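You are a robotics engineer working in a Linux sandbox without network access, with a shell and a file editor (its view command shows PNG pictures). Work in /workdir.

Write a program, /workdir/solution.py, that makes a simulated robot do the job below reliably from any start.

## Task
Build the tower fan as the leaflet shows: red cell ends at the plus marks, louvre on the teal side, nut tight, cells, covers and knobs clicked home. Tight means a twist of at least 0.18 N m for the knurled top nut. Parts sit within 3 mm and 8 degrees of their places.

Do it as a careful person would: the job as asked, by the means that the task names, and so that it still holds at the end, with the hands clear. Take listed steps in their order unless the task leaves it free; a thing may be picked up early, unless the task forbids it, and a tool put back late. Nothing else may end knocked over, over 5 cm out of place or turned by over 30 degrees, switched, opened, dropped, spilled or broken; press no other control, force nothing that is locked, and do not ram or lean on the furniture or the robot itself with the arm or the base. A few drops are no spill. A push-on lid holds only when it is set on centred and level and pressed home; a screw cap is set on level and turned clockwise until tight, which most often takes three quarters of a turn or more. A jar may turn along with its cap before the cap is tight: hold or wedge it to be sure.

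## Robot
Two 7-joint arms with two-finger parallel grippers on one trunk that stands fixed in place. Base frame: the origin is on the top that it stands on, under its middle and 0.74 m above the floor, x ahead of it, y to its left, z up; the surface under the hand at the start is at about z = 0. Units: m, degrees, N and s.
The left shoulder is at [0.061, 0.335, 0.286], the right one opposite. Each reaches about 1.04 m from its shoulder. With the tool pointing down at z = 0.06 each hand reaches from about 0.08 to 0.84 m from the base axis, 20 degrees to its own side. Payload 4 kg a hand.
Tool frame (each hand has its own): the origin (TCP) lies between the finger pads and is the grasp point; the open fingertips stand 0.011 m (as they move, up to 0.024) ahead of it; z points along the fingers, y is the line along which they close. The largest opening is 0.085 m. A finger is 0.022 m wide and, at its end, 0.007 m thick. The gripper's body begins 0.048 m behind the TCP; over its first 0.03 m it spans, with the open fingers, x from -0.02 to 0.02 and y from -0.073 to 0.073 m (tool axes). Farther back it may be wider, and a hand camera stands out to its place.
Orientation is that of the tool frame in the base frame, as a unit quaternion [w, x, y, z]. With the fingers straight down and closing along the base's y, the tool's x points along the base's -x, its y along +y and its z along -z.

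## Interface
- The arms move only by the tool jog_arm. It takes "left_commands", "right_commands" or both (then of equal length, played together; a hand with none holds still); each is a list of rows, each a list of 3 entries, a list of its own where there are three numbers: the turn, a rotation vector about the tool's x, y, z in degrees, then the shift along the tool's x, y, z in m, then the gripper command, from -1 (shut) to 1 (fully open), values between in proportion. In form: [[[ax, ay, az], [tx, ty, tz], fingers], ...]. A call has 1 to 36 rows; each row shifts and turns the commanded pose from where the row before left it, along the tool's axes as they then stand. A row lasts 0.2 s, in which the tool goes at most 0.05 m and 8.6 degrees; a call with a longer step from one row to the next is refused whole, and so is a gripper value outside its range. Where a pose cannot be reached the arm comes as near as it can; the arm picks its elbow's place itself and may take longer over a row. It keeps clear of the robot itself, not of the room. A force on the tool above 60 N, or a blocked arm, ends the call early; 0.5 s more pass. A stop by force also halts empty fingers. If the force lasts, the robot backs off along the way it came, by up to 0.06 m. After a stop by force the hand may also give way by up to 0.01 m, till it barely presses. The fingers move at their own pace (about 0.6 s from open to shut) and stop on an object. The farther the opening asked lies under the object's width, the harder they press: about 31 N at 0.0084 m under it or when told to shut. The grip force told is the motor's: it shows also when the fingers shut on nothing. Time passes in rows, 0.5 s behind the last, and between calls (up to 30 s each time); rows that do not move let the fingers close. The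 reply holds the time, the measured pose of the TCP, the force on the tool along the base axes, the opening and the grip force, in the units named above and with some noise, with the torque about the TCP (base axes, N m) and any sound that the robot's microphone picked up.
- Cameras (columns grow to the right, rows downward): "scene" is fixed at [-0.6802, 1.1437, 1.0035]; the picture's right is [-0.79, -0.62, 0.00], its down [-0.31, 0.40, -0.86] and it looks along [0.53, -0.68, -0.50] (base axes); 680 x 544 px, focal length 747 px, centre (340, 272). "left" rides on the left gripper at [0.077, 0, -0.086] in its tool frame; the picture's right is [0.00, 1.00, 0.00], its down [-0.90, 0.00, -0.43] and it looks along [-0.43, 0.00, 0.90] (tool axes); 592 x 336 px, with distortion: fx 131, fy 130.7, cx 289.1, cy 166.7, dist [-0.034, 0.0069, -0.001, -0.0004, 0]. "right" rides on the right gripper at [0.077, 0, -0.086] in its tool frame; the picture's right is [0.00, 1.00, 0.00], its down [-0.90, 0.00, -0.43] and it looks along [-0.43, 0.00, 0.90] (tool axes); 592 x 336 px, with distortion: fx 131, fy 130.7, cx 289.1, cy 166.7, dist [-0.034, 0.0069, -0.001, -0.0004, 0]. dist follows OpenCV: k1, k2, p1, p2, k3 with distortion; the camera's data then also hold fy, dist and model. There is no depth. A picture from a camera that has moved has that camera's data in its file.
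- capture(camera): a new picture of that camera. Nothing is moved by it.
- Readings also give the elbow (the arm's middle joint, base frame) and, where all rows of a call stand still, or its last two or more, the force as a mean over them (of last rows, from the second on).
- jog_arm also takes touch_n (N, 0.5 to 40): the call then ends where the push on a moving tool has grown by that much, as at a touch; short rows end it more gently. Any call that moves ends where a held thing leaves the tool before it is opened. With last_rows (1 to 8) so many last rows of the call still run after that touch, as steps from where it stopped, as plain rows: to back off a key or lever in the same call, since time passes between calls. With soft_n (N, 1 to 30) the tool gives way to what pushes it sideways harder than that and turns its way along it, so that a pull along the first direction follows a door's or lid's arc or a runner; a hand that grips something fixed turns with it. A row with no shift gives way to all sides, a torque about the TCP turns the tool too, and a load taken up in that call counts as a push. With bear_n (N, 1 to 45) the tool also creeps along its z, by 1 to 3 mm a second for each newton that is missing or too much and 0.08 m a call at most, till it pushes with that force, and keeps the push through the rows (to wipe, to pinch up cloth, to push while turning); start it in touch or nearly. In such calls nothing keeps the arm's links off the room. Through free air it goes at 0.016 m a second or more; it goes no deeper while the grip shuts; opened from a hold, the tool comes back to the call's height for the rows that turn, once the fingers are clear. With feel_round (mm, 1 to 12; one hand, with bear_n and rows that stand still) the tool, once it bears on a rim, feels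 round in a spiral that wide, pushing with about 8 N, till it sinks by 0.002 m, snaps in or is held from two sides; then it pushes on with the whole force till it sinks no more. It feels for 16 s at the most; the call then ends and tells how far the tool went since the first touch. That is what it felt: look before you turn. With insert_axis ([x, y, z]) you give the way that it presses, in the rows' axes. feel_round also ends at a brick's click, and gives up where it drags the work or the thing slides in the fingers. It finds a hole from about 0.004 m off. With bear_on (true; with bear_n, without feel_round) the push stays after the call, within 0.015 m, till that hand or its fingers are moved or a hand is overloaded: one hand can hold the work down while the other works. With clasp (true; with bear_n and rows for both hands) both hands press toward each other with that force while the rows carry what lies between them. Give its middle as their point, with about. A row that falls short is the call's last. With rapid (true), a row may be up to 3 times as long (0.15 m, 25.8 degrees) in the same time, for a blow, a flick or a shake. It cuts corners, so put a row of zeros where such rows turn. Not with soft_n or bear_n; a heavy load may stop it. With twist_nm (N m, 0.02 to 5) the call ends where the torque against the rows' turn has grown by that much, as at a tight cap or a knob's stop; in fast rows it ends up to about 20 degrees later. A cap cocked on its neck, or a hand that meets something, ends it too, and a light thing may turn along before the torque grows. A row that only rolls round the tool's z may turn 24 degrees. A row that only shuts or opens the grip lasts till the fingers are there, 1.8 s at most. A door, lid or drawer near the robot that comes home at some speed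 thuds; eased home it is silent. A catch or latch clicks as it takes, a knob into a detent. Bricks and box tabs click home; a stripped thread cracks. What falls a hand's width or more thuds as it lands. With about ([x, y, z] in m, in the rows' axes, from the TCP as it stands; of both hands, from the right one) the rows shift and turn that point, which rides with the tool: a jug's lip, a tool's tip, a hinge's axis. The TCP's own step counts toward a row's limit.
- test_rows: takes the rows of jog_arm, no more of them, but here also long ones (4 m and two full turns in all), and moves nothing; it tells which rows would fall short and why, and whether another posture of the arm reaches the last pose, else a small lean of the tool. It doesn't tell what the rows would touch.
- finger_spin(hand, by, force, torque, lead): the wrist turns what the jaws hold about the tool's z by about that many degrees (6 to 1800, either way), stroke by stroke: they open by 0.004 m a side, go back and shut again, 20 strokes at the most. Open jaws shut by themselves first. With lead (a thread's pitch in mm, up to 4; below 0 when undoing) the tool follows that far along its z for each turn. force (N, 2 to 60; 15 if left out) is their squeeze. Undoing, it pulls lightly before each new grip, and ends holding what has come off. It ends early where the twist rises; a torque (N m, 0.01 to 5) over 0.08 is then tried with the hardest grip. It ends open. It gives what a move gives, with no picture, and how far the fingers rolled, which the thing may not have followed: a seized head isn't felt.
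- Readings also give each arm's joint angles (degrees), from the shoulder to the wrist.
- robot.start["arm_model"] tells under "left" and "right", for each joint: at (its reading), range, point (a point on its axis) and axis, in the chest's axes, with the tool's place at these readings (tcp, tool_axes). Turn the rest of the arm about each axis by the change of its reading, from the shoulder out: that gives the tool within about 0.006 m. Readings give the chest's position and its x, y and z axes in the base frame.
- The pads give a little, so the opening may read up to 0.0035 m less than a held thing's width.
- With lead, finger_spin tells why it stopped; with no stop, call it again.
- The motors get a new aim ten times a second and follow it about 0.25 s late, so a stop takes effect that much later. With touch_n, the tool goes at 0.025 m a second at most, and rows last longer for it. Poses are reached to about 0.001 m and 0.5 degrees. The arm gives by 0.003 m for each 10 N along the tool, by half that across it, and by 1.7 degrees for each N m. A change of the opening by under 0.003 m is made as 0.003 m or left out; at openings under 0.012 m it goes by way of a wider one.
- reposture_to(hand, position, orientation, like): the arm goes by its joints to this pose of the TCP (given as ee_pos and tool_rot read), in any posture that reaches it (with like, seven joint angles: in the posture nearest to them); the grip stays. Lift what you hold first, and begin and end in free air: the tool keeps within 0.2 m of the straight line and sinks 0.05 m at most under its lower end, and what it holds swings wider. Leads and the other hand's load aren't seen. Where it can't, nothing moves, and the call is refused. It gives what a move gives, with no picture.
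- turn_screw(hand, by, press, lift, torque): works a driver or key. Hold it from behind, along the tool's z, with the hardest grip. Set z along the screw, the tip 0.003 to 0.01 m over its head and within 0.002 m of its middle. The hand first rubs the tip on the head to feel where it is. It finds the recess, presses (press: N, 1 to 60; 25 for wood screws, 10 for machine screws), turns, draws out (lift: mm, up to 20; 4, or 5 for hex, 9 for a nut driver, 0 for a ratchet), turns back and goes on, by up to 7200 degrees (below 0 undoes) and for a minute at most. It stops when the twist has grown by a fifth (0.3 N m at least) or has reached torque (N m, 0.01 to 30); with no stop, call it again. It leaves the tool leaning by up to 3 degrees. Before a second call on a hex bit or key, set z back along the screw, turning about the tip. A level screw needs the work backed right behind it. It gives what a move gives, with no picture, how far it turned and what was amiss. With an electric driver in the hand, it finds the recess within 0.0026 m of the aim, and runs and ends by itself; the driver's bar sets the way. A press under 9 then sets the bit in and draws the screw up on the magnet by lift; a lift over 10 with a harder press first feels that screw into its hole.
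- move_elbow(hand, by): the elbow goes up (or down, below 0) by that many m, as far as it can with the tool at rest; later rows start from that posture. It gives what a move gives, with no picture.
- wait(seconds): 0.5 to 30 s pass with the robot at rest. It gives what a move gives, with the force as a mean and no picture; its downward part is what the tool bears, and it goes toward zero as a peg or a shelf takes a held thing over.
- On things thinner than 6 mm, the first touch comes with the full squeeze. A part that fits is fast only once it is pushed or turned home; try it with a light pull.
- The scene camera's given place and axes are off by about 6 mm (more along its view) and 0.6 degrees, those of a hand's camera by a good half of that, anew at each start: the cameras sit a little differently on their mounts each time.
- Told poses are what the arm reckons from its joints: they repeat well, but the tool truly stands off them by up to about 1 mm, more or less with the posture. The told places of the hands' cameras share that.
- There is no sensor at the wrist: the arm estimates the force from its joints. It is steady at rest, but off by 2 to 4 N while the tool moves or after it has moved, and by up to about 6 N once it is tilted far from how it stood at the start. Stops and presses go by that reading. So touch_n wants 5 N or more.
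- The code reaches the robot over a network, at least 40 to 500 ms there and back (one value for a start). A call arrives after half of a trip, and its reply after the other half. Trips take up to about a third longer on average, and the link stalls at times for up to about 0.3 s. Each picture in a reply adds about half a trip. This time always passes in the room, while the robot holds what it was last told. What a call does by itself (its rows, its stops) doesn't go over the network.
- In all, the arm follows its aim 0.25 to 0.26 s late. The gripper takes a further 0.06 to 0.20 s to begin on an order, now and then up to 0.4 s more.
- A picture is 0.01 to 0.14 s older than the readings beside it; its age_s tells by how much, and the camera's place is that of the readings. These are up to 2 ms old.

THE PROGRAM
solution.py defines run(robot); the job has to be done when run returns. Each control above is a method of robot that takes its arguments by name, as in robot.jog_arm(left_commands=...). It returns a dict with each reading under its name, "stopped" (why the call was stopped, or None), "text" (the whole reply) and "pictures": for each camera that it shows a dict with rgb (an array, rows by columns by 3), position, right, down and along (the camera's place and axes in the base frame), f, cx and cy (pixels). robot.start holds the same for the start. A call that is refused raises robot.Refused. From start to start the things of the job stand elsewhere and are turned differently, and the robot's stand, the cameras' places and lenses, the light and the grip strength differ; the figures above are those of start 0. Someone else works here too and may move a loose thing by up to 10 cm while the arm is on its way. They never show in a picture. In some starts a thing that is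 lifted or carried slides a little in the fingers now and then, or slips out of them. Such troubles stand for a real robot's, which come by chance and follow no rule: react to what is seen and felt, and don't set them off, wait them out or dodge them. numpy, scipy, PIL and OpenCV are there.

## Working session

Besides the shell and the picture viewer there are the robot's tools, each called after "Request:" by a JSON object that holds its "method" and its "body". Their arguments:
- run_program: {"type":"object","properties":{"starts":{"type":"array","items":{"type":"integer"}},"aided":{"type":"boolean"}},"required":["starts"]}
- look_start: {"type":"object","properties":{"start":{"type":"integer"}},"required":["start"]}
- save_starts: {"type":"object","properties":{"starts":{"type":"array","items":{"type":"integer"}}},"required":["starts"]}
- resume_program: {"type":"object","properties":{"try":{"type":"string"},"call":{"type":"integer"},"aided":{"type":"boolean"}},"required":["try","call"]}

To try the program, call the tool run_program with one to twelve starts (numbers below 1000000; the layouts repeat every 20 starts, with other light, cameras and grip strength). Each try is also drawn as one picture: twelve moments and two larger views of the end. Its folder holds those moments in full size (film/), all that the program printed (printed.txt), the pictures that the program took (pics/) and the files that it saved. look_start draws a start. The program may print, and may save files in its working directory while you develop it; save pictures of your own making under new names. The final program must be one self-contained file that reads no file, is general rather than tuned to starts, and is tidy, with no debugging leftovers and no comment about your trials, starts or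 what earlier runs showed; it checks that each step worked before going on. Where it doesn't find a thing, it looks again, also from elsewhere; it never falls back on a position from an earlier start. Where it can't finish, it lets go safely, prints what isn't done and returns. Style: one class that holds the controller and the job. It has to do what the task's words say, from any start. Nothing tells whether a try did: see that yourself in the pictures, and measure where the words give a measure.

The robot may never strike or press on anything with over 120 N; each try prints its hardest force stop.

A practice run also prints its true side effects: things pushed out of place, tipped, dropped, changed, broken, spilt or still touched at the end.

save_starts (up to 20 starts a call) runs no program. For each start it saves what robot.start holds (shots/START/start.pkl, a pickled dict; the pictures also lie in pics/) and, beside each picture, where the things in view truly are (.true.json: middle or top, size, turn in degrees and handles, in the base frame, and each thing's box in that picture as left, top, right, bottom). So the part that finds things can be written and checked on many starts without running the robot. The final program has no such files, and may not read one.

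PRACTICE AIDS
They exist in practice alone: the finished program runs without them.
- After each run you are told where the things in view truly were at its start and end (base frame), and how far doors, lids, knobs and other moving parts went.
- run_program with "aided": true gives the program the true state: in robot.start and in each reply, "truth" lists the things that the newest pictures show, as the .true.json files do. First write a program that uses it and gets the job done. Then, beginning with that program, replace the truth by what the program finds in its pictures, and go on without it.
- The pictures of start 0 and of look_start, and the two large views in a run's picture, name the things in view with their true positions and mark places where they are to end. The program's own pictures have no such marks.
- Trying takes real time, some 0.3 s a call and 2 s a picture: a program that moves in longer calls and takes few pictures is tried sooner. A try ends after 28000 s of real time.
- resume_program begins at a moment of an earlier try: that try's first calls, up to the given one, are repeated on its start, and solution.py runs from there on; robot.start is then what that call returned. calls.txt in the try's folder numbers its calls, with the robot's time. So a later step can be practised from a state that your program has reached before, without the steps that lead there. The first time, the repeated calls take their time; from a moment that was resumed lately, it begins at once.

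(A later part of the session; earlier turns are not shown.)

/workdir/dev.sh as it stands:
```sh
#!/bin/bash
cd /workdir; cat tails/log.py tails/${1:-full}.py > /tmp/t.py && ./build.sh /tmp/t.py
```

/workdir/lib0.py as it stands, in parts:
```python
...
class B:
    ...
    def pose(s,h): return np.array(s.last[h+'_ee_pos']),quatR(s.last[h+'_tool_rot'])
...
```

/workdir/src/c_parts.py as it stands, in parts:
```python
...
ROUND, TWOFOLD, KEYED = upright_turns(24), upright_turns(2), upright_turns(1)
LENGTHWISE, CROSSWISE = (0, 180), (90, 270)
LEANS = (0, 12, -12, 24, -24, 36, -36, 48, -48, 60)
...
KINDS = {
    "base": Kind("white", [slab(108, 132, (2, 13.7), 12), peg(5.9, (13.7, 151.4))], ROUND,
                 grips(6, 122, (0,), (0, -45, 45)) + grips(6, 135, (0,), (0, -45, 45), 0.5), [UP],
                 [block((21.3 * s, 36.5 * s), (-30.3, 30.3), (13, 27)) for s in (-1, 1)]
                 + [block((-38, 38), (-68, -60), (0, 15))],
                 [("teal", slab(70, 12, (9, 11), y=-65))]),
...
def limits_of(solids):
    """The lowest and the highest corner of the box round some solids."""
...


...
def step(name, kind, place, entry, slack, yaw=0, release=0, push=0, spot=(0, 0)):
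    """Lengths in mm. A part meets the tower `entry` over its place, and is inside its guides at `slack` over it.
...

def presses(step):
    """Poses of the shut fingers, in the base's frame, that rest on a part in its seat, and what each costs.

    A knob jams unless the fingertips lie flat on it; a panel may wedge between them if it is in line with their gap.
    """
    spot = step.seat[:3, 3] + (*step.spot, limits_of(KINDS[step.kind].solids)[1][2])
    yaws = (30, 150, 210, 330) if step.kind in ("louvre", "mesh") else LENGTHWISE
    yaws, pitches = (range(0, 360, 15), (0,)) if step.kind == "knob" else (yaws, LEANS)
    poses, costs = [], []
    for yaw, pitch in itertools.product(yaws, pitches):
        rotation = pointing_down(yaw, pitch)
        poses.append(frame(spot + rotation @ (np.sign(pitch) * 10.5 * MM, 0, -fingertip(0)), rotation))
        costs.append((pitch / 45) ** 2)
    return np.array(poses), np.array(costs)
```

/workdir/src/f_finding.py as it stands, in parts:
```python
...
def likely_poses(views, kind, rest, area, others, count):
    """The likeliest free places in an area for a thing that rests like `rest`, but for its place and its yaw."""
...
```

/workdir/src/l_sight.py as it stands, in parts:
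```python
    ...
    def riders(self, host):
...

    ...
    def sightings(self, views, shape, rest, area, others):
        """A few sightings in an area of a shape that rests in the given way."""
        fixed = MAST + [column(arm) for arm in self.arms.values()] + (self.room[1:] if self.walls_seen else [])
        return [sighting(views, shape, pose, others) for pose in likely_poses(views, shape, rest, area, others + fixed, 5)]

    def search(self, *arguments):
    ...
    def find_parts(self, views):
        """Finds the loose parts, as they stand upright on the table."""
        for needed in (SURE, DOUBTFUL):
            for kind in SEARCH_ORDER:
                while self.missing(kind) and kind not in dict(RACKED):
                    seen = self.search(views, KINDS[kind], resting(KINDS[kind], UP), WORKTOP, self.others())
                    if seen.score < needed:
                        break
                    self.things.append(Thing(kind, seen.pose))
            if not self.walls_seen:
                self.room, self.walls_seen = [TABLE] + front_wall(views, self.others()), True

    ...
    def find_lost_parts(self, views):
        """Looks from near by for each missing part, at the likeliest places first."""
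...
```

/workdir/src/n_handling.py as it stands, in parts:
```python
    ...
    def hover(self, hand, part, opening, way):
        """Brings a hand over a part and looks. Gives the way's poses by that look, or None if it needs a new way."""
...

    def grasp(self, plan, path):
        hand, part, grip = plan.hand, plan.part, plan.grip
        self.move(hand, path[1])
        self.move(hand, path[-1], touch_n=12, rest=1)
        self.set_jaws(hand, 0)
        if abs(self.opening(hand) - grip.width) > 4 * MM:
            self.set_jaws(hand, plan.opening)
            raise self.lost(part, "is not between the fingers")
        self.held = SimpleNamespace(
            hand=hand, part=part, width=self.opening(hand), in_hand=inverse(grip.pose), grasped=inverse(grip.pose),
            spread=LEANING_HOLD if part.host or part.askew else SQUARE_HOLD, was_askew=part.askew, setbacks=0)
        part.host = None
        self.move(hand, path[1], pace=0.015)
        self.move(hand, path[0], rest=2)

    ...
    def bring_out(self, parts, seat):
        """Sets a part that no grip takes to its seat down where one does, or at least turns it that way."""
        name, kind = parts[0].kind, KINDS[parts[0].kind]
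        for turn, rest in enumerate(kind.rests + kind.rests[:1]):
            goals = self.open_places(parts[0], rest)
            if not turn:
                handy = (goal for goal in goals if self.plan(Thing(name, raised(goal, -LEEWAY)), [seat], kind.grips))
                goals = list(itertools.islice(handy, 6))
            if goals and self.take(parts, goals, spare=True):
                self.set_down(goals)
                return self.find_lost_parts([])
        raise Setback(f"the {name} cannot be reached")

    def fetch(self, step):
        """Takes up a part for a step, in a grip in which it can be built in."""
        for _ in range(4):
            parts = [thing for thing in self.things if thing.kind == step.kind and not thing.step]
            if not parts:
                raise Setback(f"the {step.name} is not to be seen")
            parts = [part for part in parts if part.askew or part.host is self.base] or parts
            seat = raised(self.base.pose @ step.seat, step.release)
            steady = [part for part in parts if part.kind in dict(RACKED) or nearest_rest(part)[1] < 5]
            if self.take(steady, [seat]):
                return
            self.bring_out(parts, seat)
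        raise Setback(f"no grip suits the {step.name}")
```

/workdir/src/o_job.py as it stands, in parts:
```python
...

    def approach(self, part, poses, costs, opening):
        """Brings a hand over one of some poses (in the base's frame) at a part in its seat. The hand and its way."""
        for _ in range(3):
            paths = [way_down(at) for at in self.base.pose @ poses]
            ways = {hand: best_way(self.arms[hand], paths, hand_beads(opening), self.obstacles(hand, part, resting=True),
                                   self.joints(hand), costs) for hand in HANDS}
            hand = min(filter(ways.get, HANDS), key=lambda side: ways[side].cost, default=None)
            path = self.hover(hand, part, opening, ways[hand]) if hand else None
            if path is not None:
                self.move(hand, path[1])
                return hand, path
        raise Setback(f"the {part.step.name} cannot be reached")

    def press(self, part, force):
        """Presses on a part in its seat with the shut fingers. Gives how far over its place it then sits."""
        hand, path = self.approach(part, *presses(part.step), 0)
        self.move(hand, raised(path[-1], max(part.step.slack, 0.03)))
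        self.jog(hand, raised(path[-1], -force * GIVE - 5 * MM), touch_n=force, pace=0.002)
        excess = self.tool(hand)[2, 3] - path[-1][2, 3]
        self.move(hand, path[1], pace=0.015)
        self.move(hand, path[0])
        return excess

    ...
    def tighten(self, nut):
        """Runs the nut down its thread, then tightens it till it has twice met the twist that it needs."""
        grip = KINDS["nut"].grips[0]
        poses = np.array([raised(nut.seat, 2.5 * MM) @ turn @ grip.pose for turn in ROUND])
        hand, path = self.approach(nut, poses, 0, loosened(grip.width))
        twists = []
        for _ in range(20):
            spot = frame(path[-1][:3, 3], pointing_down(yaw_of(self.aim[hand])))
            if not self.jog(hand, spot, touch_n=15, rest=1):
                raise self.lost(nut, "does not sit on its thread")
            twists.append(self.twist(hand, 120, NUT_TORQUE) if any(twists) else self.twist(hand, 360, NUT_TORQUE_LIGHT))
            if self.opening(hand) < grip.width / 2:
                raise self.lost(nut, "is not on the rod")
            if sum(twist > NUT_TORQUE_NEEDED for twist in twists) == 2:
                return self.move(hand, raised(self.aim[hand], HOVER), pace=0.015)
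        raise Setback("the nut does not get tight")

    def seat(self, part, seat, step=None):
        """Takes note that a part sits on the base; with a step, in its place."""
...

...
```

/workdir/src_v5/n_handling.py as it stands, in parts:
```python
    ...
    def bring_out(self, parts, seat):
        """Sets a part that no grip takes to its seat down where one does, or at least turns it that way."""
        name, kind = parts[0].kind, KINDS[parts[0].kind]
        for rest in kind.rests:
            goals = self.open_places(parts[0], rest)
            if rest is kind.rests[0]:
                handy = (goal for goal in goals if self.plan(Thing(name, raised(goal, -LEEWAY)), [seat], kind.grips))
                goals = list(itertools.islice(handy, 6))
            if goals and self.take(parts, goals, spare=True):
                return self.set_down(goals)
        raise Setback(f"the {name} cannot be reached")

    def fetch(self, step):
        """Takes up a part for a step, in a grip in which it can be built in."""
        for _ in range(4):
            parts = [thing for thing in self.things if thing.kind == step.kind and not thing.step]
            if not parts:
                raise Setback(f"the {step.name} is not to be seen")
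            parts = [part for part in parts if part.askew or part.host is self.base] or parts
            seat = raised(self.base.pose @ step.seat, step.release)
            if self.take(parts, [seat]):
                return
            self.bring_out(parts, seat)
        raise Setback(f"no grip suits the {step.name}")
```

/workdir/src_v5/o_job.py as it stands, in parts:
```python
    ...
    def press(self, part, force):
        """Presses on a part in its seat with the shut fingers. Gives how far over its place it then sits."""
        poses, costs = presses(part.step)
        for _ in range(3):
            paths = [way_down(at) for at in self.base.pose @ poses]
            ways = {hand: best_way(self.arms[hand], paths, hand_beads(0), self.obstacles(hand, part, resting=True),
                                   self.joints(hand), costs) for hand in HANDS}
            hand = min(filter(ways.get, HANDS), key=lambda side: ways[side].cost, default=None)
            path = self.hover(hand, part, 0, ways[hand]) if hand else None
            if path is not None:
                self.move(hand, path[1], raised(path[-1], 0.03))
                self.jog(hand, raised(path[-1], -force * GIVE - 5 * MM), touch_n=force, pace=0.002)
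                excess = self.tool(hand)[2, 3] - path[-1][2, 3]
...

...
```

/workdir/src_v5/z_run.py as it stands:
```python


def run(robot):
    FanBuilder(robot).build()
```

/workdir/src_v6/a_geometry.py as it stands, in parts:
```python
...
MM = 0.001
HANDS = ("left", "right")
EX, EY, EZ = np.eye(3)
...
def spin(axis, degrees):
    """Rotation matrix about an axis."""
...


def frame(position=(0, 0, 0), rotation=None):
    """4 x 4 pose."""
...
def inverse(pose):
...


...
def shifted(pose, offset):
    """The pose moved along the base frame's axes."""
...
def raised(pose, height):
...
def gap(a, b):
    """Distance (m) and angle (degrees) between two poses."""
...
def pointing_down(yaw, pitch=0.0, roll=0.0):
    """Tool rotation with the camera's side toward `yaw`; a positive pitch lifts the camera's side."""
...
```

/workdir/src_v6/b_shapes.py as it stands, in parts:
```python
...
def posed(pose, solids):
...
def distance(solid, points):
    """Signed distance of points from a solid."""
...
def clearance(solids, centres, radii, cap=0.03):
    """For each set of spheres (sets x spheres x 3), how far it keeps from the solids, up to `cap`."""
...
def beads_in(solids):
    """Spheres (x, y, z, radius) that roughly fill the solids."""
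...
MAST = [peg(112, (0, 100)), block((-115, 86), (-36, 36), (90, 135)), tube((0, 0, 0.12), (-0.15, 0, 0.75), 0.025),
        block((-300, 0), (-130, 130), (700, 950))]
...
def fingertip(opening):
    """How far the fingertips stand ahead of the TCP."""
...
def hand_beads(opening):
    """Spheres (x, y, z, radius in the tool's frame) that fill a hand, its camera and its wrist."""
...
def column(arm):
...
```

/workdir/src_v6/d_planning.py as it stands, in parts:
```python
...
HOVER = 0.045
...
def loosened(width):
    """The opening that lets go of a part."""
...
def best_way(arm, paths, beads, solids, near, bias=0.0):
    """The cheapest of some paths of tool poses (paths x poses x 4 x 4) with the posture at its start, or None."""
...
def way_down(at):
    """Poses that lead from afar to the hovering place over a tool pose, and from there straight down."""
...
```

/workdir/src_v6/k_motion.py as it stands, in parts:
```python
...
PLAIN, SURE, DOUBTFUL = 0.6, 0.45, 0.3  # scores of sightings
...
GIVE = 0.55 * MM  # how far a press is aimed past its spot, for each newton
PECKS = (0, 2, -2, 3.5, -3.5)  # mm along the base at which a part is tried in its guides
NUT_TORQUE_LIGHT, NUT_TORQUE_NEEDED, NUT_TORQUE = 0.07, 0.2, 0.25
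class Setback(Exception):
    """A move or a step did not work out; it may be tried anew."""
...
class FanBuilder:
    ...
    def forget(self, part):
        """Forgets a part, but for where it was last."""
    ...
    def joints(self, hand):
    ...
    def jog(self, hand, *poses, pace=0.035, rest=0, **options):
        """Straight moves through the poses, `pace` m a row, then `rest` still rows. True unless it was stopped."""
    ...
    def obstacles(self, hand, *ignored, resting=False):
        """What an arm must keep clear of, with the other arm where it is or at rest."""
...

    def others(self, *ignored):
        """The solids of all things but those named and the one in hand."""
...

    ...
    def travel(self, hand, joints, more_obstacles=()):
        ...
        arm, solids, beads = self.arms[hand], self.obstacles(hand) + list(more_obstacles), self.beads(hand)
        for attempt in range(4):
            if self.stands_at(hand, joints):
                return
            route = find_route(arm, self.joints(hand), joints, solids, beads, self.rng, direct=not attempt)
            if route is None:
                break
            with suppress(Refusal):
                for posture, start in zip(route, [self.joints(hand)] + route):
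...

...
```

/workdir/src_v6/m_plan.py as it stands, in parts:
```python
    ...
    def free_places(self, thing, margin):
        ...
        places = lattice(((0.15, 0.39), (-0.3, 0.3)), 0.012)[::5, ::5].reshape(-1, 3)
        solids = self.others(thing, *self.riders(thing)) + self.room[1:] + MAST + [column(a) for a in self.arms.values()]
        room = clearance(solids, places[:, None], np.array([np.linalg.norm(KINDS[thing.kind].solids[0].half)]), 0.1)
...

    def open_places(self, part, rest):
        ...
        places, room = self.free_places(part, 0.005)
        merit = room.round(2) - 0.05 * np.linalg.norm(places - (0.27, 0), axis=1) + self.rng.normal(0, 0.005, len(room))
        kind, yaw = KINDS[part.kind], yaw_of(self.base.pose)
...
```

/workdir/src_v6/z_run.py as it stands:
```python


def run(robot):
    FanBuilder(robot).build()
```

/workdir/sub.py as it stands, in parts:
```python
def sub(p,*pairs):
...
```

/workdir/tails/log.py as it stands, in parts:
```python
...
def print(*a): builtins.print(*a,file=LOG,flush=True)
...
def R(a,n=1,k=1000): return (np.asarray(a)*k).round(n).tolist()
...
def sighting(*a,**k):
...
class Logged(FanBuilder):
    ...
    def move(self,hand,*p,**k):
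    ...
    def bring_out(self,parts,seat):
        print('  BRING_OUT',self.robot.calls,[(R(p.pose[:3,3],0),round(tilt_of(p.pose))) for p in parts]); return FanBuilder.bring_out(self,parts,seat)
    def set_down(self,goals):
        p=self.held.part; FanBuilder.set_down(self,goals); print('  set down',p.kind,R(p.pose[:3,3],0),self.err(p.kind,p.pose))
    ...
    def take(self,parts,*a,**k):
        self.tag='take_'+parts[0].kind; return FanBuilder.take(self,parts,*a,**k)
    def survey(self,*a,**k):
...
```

```bash
cd /workdir && sed -n 30,62p src/b_shapes.py; python - <<'E'
from sub import sub
s=open('src/c_parts.py').read(); i=s.index('def presses(step):')
s=s[:i]+'''def touches(spot, yaws, pitches):
    """Poses of the shut fingers that rest on a spot from above, and what each costs."""
    poses, costs = [], []
    for yaw, pitch in itertools.product(yaws, pitches):
        rotation = pointing_down(yaw, pitch)
        poses.append(frame(spot + rotation @ (np.sign(pitch) * 10.5 * MM, 0, -fingertip(0)), rotation))
        costs.append((pitch / 45) ** 2)
    return np.array(poses), np.array(costs)


def presses(step):
    """The touches, in the base's frame, that press on a part in its seat.

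    A knob jams unless the fingertips lie flat on it; a panel may wedge between them if it is in line with their gap.
    """
    spot = step.seat[:3, 3] + (*step.spot, limits_of(KINDS[step.kind].solids)[1][2])
    if step.kind == "knob":
        return touches(spot, range(0, 360, 15), (0,))
    return touches(spot, (30, 150, 210, 330) if step.kind in ("louvre", "mesh") else LENGTHWISE, LEANS)
'''
open('src/c_parts.py','w').write(s)
s=open('src/o_job.py').read(); i=s.index('    def approach('); j=s.index('    def press(')
s=s[:i]+s[j:]; open('src/o_job.py','w').write(s)
sub('src/o_job.py',
('''        hand, path = self.approach(part, *presses(part.step), 0)
''','''        poses, costs = presses(part.step)
        hand, path = self.approach(part, [way_down(at) for at in self.base.pose @ poses], costs, 0)
'''),
('''        poses = np.array([raised(nut.seat, 2.5 * MM) @ turn @ grip.pose for turn in ROUND])
        hand, path = self.approach(nut, poses, 0, loosened(grip.width))
''','''        paths = [way_down(raised(nut.pose, 2.5 * MM) @ turn @ grip.pose) for turn in ROUND]
        hand, path = self.approach(nut, paths, 0, loosened(grip.width))
'''))
sub('src/n_handling.py',
('''    def grasp(self, plan, path):''','''    def approach(self, part, paths, costs, opening):
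        """Brings a hand to the hovering place on one of some ways down to a part. Gives the hand and its way."""
        paths = inverse(part.pose) @ np.array(paths)
        for _ in range(3):
            ways = {hand: best_way(self.arms[hand], part.pose @ paths, hand_beads(opening),
                                   self.obstacles(hand, part, resting=True), self.joints(hand), costs) for hand in HANDS}
            hand = min(filter(ways.get, HANDS), key=lambda side: ways[side].cost, default=None)
            path = self.hover(hand, part, opening, ways[hand]) if hand else None
            if path is not None:
                self.move(hand, path[1])
                return hand, path
        raise Setback(f"the {part.kind} cannot be reached")

    def grasp(self, plan, path):'''),
('''                self.set_down(goals)
                return self.find_lost_parts([])
        raise Setback(f"the {name} cannot be reached")
''','''                return self.set_down(goals)
        self.drag(parts[0])

    def drag(self, part):
        """Draws a part toward more room under the shut fingertips."""
        body = posed(part.pose, KINDS[part.kind].solids)
        beads, above = beads_in(body), part.pose[:3, 3] + np.outer(np.arange(60) * MM, EZ)
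        strokes = np.array([spin(EZ, heading)[:, 0] * DRAG for heading in self.rng.uniform(0, 360, 40)])
        room = sum(clearance(self.fixtures() + self.others(part), beads[:, :3] + share * strokes[:, None], beads[:, 3], DRAG)
                   for share in (0.25, 0.5, 1))
        stroke = strokes[np.argmax(room - 0.1 * np.linalg.norm(part.pose[:2, 3] + strokes[:, :2] - OPEN_MIDDLE, axis=1))]
        poses, costs = touches(above[distance(body[0], above) < MM][-1], range(0, 360, 30), LEANS)
        hand, path = self.approach(part, [way_down(at) + [shifted(at, stroke)] for at in poses], costs, 0)
        part.pose = shifted(part.pose, stroke)
        self.forget(part)
        self.jog(hand, raised(path[-2], -4 * MM), touch_n=6, pace=0.002)
        self.jog(hand, shifted(self.aim[hand], stroke), pace=0.003, bear_n=7, insert_axis=(-self.aim[hand][2, :3]).tolist())
        self.move(hand, raised(self.aim[hand], HOVER), pace=0.015)
'''),
('''        """Sets a part that no grip takes to its seat down where one does, or at least turns it that way."""''',
 '''        """Sets a part that no grip takes to its seat down where one does, or at least turns or draws it that way."""'''),
('''            if self.take(steady, [seat]):
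                return
            self.bring_out(parts, seat)
''','''            if self.take(steady, [seat]):
                return
            self.bring_out(parts, seat)
            self.find_lost_parts([])
'''))
sub('src/k_motion.py',
('''PECKS = (''','''DRAG, OPEN_MIDDLE = 0.045, (0.27, 0)  # how far a part is dragged, and where both hands reach best
PECKS = ('''),
('''    def others(self, *ignored):''','''    def fixtures(self):
        """What stands fixed on the table."""
        return MAST + [column(arm) for arm in self.arms.values()] + (self.room[1:] if self.walls_seen else [])

    def others(self, *ignored):'''),
('''        for attempt in range(4):
            if self.stands_at''','''        for attempt in range(6):
            if self.stands_at'''),
('''            if route is None:
                break
''','''            if route is None:
                continue
'''))
sub('src/m_plan.py',
('''self.others(thing, *self.riders(thing)) + self.room[1:] + MAST + [column(a) for a in self.arms.values()]''','''self.others(thing, *self.riders(thing)) + self.fixtures()'''),
('''places - (0.27, 0), axis=1''','''places - OPEN_MIDDLE, axis=1'''))
sub('src/l_sight.py',
('''        fixed = MAST + [column(arm) for arm in self.arms.values()] + (self.room[1:] if self.walls_seen else [])
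        return [sighting(views, shape, pose, others) for pose in likely_poses(views, shape, rest, area, others + fixed, 5)]
''','''        poses = likely_poses(views, shape, rest, area, others + self.fixtures(), 5)
        return [sighting(views, shape, pose, others) for pose in poses]
'''),
('''                    if seen.score < needed:
                        break
''','''                    if seen.score < needed and seen.support < PLAIN:
                        break
'''))
sub('tails/log.py',("self.tag='take_'+parts[0].kind;","self.tag='take_'+(parts[0].kind if parts else '');"),
('''    def set_down(self,goals):''','''    def drag(self,part):
        self.tag='take_'+part.kind; b=part.pose; self.verbose=True
        try: FanBuilder.drag(self,part)
        finally: self.verbose=False; print('  DRAG',self.robot.calls,part.kind,R(b[:3,3],0),R(part.pose[:3,3],0))
    def set_down(self,goals):'''))
E
cat tails/x2.py; cat tails/drops.py
```

```text
    return [solid._replace(pose=pose @ solid.pose) for solid in solids]


def distance(solid, points):
    """Signed distance of points from a solid."""
    local = np.abs((points - solid.pose[:3, 3]) @ solid.pose[:3, :3]) - solid.half
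    x, y, z = local[..., 0] + solid.radius, local[..., 1] + solid.radius, local[..., 2]
    flat = np.hypot(x.clip(0), y.clip(0)) + np.maximum(x, y).clip(None, 0) - solid.radius
    return np.hypot(flat.clip(0), z.clip(0)) + np.maximum(flat, z).clip(None, 0)


def clearance(solids, centres, radii, cap=0.03):
    """For each set of spheres (sets x spheres x 3), how far it keeps from the solids, up to `cap`."""
    result = np.full(len(centres), cap)
    if not len(centres):
        return result
    low, high = (centres - radii[:, None]).min(1), (centres + radii[:, None]).max(1)
    for solid in solids:
        middle, extent = solid.pose[:3, 3], np.abs(solid.pose[:3, :3]) @ solid.half + cap
        near = np.flatnonzero(((low < middle + extent) & (high > middle - extent)).all(1) & (result > 0))
        if len(near):
            result[near] = np.minimum(result[near], (distance(solid, centres[near]) - radii).min(1))
    return result


def beads_in(solids):
    """Spheres (x, y, z, radius) that roughly fill the solids."""
    beads = []
    for solid in solids:
        radius = max(solid.half.min(), 5 * MM)
        spans = [np.linspace(-h, h, int(np.ceil(1.4 * h / radius)) + 1) for h in (solid.half - 0.7 * radius).clip(0)]
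        beads += [(*apply(solid.pose, point), radius) for point in itertools.product(*spans)]
    return np.array(beads)

def run(robot):
    s=Dev(robot); s.absorb(robot.start['truth'])
    tr=s.travel
    def travel(h,j):
        c=s.calls; t=s.state['clock']; tr(h,j)
        if s.calls>c: print('travel',h,s.calls-c,round(s.state['clock']-t,1),np.degrees(s.joints(h)-j).round().tolist())
    s.travel=travel
    s.survey()
    for hand in ('right','left'):
        s.make_way_for(hand); b=s.base.pose[:3,3]
        offs=[(0,0)]+[(r*np.cos(a),r*np.sin(a)) for r in (0.04,0.08) for a in np.arange(8)*np.pi/4]
        paths=[[frame((b[0]+o[0],b[1]+o[1],0.195),pointing_down(y+k*40)) for k in range(7)] for o in offs for y in range(0,360,45)]
        bias=np.repeat(np.linalg.norm(offs,axis=1)*20,8)
        w=best_way(s.arms[hand],np.array(paths),hand_beads(WIDEST),s.obstacles(hand),s.joints(hand),bias)
        if w is None: print('no spin',hand); continue
        print('spin',hand,R(w.poses[0][:3,3]-b),w.cost)
        s.travel(hand,w.joints)
        for k in (0,2,4,6):
            s.move(hand,w.poses[k],rest=2); s.see(hand,'spin'); print(np.degrees(s.joints(hand)).round().tolist())
def run(robot):
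    s=Logged(Spy(robot)); rng=np.random.default_rng(int(robot.start['pictures']['scene']['rgb'].astype(int).sum()))
    try:
        stage=rng.choice([0,2,4,6,8,9,10,11,12,13,14]); print('STAGE',stage)
        s.rise(); s.persist('looking round',s.get_bearings); s.persist('making room',s.make_room)
        for st in STEPS[:stage]:
            s.pecks=itertools.cycle(PECKS); s.persist(st.name,s.build_in,st)
        done=set()
        for n,st in enumerate(STEPS[stage:]):
            try:
                parts=[t for t in s.things if t.kind==st.kind and not t.step and t not in done]
                if not parts: continue
                P=s.open_places(parts[0],KINDS[st.kind].rests[0] if st.kind in('louvre','mesh') else UP)
                if not s.take(parts,[raised(s.base.pose@st.seat,st.release)]) and not s.take(parts,P,spare=True): print('cannot take',st.name); continue
                h=s.held.hand; part=s.held.part; ontower=len(done)<2
                c=s.base.pose[:3,3]+np.r_[rng.normal(0,.03,2),0] if ontower else P[rng.integers(len(P))][:3,3]*(1,1,0)
                z=(0.21 if ontower else 0.12)+(0.1 if st.kind in('side','louvre','mesh') else 0)
                pitch=rng.choice([-40,-20,0,20,40] if ontower else [-60,-45,60,75])
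                paths=[[frame(c+z*EZ,pointing_down(y,pitch,0))] for y in range(0,360,20)]
                way=best_way(s.arms[h],paths,s.beads(h),s.obstacles(h),s.joints(h))
                if way: s.travel(h,way.joints)
                s.held=None; s.things.remove(part); s.jaws[h]=WIDEST
                s.jog(h,shifted(s.aim[h],np.r_[rng.normal(0,.04,2),0.03]),pace=0.012,rest=8); s.rise()
                s.tag='find'; known=[t.pose for t in s.things if t.kind==st.kind]; T=[]
                for hand in (h,HANDS[1-HANDS.index(h)]):
                    s.look(hand); T+=[t for t in s.truth if NAMES.get(t['name'])==st.kind and all(np.linalg.norm(p[:3,3]-t['centre'])>0.012 for p in known)]
                print('DROP',st.name,s.robot.calls,'tower' if ontower else 'table',pitch,R(c,0),T and (R(T[0]['centre'],0),T[0]['yaw'],T[0]['tilt']))
                done.add(part)
                if not T: continue
                size=2*np.linalg.norm(KINDS[st.kind].solids[0].half); place=np.array(T[0]['centre'])+np.r_[rng.normal(0,.005,2),0]
                s.tag='drop%d_%s'%(stage+n,st.kind); s.close_views(place,size); s.rise()
                part.pose=standing(*T[0]['centre'],T[0]['yaw'])@frame(rotation=spin(EY if st.kind=='side' else EX,T[0]['tilt'])); s.things.append(part)
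            except Setback as e:
                print('setback',e); s.rise()
                if s.held: s.put_aside()
        s.survey(); print('END',s.robot.calls)
    except Exception: print(traceback.format_exc())
```

```bash
cd /workdir && ls && wc -l src/*.py && cat dev.sh build.sh && ls tails
```

```text
__pycache__
build.sh
c1.py
c2.py
c3.py
c4.py
c5.py
cal15L.npy
cand.py
d1.py
dd.py
dev.py
dev.sh
e1.py
f1.py
f2.py
f3.py
fl.py
h1.py
h2.py
h3.py
h4.py
h5.py
h6.py
h7.py
hb.py
hb2.py
ins.py
k1.py
k2.py
lay.py
lg.sh
lib0.py
mont.py
n1.py
off.py
p1.py
p2.py
pics
pl.py
q1.py
q2.py
q3.py
q4.py
q5.py
q6.py
rep.sh
runs
s1.py
s2.py
s3.py
s4.py
s5.py
s6.py
s7.py
s8.py
seg.sh
shots
solution.py
src
src_v1
src_v2
src_v3
src_v4
src_v5
src_v6
st.py
start0
sub.py
t1.py
t2.py
t3.py
t4.py
t5.py
t6.py
t7.py
t8.py
t9.py
tails
tr.py
v
v1.py
ver.py
   184 src/a_geometry.py
   129 src/b_shapes.py
   183 src/c_parts.py
   140 src/d_planning.py
   232 src/e_edges.py
   187 src/f_finding.py
   184 src/g_strays.py
   208 src/k_motion.py
   254 src/l_sight.py
    68 src/m_plan.py
   156 src/n_handling.py
   212 src/o_job.py
     4 src/z_run.py
  2141 total
#!/bin/bash
cd /workdir; cat tails/log.py tails/${1:-full}.py > /tmp/t.py && ./build.sh /tmp/t.py
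#!/bin/bash
cd /workdir; cat src/[a-y]_*.py ${1:-src/z_run.py} > solution.py; python -m py_compile solution.py
common.py
drops.py
forced.py
full.py
log.py
n1.py
x1.py
x2.py
x3.py
```

```bash
cd /workdir && cat src/n_handling.py
```

```text
    # ------------------------------------------------------------ taking and letting go

    def take(self, parts, goals, spare=False):
        """Takes up one of the parts in a grip that suits the goals. False if there is no such grip."""
        for _ in range(3):
            plans = (self.plan(part, goals, spare_grips(part) if spare else KINDS[part.kind].grips) for part in parts)
            plan = min(filter(None, plans), key=lambda p: p.cost, default=None)
            if plan is None:
                return False
            path = self.hover(plan.hand, plan.part, plan.opening, plan.way)
            if path is not None:
                self.grasp(plan, path)
                return True
        raise Setback(f"the {parts[0].kind} keeps moving")

    def hover(self, hand, part, opening, way):
        """Brings a hand over a part and looks. Gives the way's poses by that look, or None if it needs a new way."""
        planned = part.pose
        self.make_way_for(hand)
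        if opening < self.jaws[hand]:
            self.set_jaws(hand, opening)
        self.travel(hand, way.joints)
        self.jaws[hand] = opening
        self.move(hand, way.poses[1], rest=3)
        self.aim_at(part, self.look(hand))
        length, angle = gap(planned, part.pose)
        if length < 7 * MM and angle < 8:
            return part.pose @ inverse(planned) @ way.poses
        self.move(hand, way.poses[0])
        return None

    def approach(self, part, paths, costs, opening):
        """Brings a hand to the hovering place on one of some ways down to a part. Gives the hand and its way."""
        paths = inverse(part.pose) @ np.array(paths)
        for _ in range(3):
            ways = {hand: best_way(self.arms[hand], part.pose @ paths, hand_beads(opening),
                                   self.obstacles(hand, part, resting=True), self.joints(hand), costs) for hand in HANDS}
            hand = min(filter(ways.get, HANDS), key=lambda side: ways[side].cost, default=None)
            path = self.hover(hand, part, opening, ways[hand]) if hand else None
            if path is not None:
                self.move(hand, path[1])
                return hand, path
        raise Setback(f"the {part.kind} cannot be reached")

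    def grasp(self, plan, path):
        hand, part, grip = plan.hand, plan.part, plan.grip
        self.move(hand, path[1])
        self.move(hand, path[-1], touch_n=12, rest=1)
        self.set_jaws(hand, 0)
        if abs(self.opening(hand) - grip.width) > 4 * MM:
            self.set_jaws(hand, plan.opening)
            raise self.lost(part, "is not between the fingers")
        self.held = SimpleNamespace(
            hand=hand, part=part, width=self.opening(hand), in_hand=inverse(grip.pose), grasped=inverse(grip.pose),
            spread=LEANING_HOLD if part.host or part.askew else SQUARE_HOLD, was_askew=part.askew, setbacks=0)
        part.host = None
        self.move(hand, path[1], pace=0.015)
        self.move(hand, path[0], rest=2)

    def load_pose(self):
        return self.tool(self.held.hand) @ self.held.in_hand

    def lower(self, height, force, pace):
        """Lowers the part in hand straight down to a height, or until it pushes with `force`."""
        hand = self.held.hand
        return self.jog(hand, raised(self.aim[hand], height - self.load_pose()[2, 3]), touch_n=force, pace=pace)

    def let_go(self, clear):
        """Opens the fingers a little and rises to the height `clear`."""
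        hold, hand, self.held = self.held, self.held.hand, None
        self.set_jaws(hand, loosened(hold.width))
        self.jog(hand, raised(self.aim[hand], 0.025), pace=0.01)
        self.aim[hand] = self.tool(hand)
        self.move(hand, raised(self.aim[hand], max(clear - self.aim[hand][2, 3], 0)), rest=2)

    def way_for_load(self, goals):
        hold, hand = self.held, self.held.hand
        return self.put_way(hand, hold.part.kind, hold.in_hand, hold.width, goals,
                            self.obstacles(hand, resting=True), self.joints(hand))

    def carry_to(self, goals):
        """Carries the part in hand to the start of its way down to one of the goals, and gives that way."""
        hand, way = self.held.hand, self.way_for_load(goals)
        if way is None:
            raise Setback(f"there is no way to put the {self.held.part.kind} down")
        self.make_way_for(hand)
        self.travel(hand, way.joints)
        self.move(hand, way.poses[0], rest=2)
        return way

    def set_down(self, goals):
        """Sets the part in hand down on the table, from one of the goals, which are just over it."""
        hold, hand, part = self.held, self.held.hand, self.held.part
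        way = self.carry_to(goals)
        goal = way.poses[-1] @ hold.in_hand
        goal = shifted(resting(KINDS[part.kind], goal[:3, :3]), goal[:3, 3] * (1, 1, 0))
        if not hold.setbacks:
            self.move(hand, raised(way.poses[-1], 0.04))
        self.lower(goal[2, 3] - 5 * MM, 7, 0.002)
        self.note(part, righted(KINDS[part.kind], goal))
        self.let_go(way.poses[-1][2, 3] + 0.06)
        if hold.was_askew or hold.setbacks:
            self.forget(part)
        else:
            self.aim_at(part, self.look(hand))

    def put_aside(self):
        """Sets the part in hand down in the open, upright if that can be done."""
        part = self.held.part
        choices = ([raised(place, spare) for place in self.open_places(part, rest)]
                   for rest in KINDS[part.kind].rests + [self.load_pose()[:3, :3]] for spare in (0, 0.012))
        self.set_down(next(filter(self.way_for_load, choices), []))

    def bring_out(self, parts, seat):
        """Sets a part that no grip takes to its seat down where one does, or at least turns or draws it that way."""
        name, kind = parts[0].kind, KINDS[parts[0].kind]
        for turn, rest in enumerate(kind.rests + kind.rests[:1]):
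            goals = self.open_places(parts[0], rest)
            if not turn:
                handy = (goal for goal in goals if self.plan(Thing(name, raised(goal, -LEEWAY)), [seat], kind.grips))
                goals = list(itertools.islice(handy, 6))
            if goals and self.take(parts, goals, spare=True):
                return self.set_down(goals)
        self.drag(parts[0])

    def drag(self, part):
        """Draws a part toward more room under the shut fingertips."""
        body = posed(part.pose, KINDS[part.kind].solids)
        beads, above = beads_in(body), part.pose[:3, 3] + np.outer(np.arange(60) * MM, EZ)
        strokes = np.array([spin(EZ, heading)[:, 0] * DRAG for heading in self.rng.uniform(0, 360, 40)])
        room = sum(clearance(self.fixtures() + self.others(part), beads[:, :3] + share * strokes[:, None], beads[:, 3], DRAG)
                   for share in (0.25, 0.5, 1))
        stroke = strokes[np.argmax(room - 0.1 * np.linalg.norm(part.pose[:2, 3] + strokes[:, :2] - OPEN_MIDDLE, axis=1))]
        poses, costs = touches(above[distance(body[0], above) < MM][-1], range(0, 360, 30), LEANS)
        hand, path = self.approach(part, [way_down(at) + [shifted(at, stroke)] for at in poses], costs, 0)
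        part.pose = shifted(part.pose, stroke)
        self.forget(part)
        self.jog(hand, raised(path[-2], -4 * MM), touch_n=6, pace=0.002)
        self.jog(hand, shifted(self.aim[hand], stroke), pace=0.003, bear_n=7, insert_axis=(-self.aim[hand][2, :3]).tolist())
        self.move(hand, raised(self.aim[hand], HOVER), pace=0.015)

    def fetch(self, step):
        """Takes up a part for a step, in a grip in which it can be built in."""
        for _ in range(4):
            parts = [thing for thing in self.things if thing.kind == step.kind and not thing.step]
            if not parts:
                raise Setback(f"the {step.name} is not to be seen")
            parts = [part for part in parts if part.askew or part.host is self.base] or parts
            seat = raised(self.base.pose @ step.seat, step.release)
            steady = [part for part in parts if part.kind in dict(RACKED) or nearest_rest(part)[1] < 5]
            if self.take(steady, [seat]):
                return
            self.bring_out(parts, seat)
            self.find_lost_parts([])
        raise Setback(f"no grip suits the {step.name}")
```

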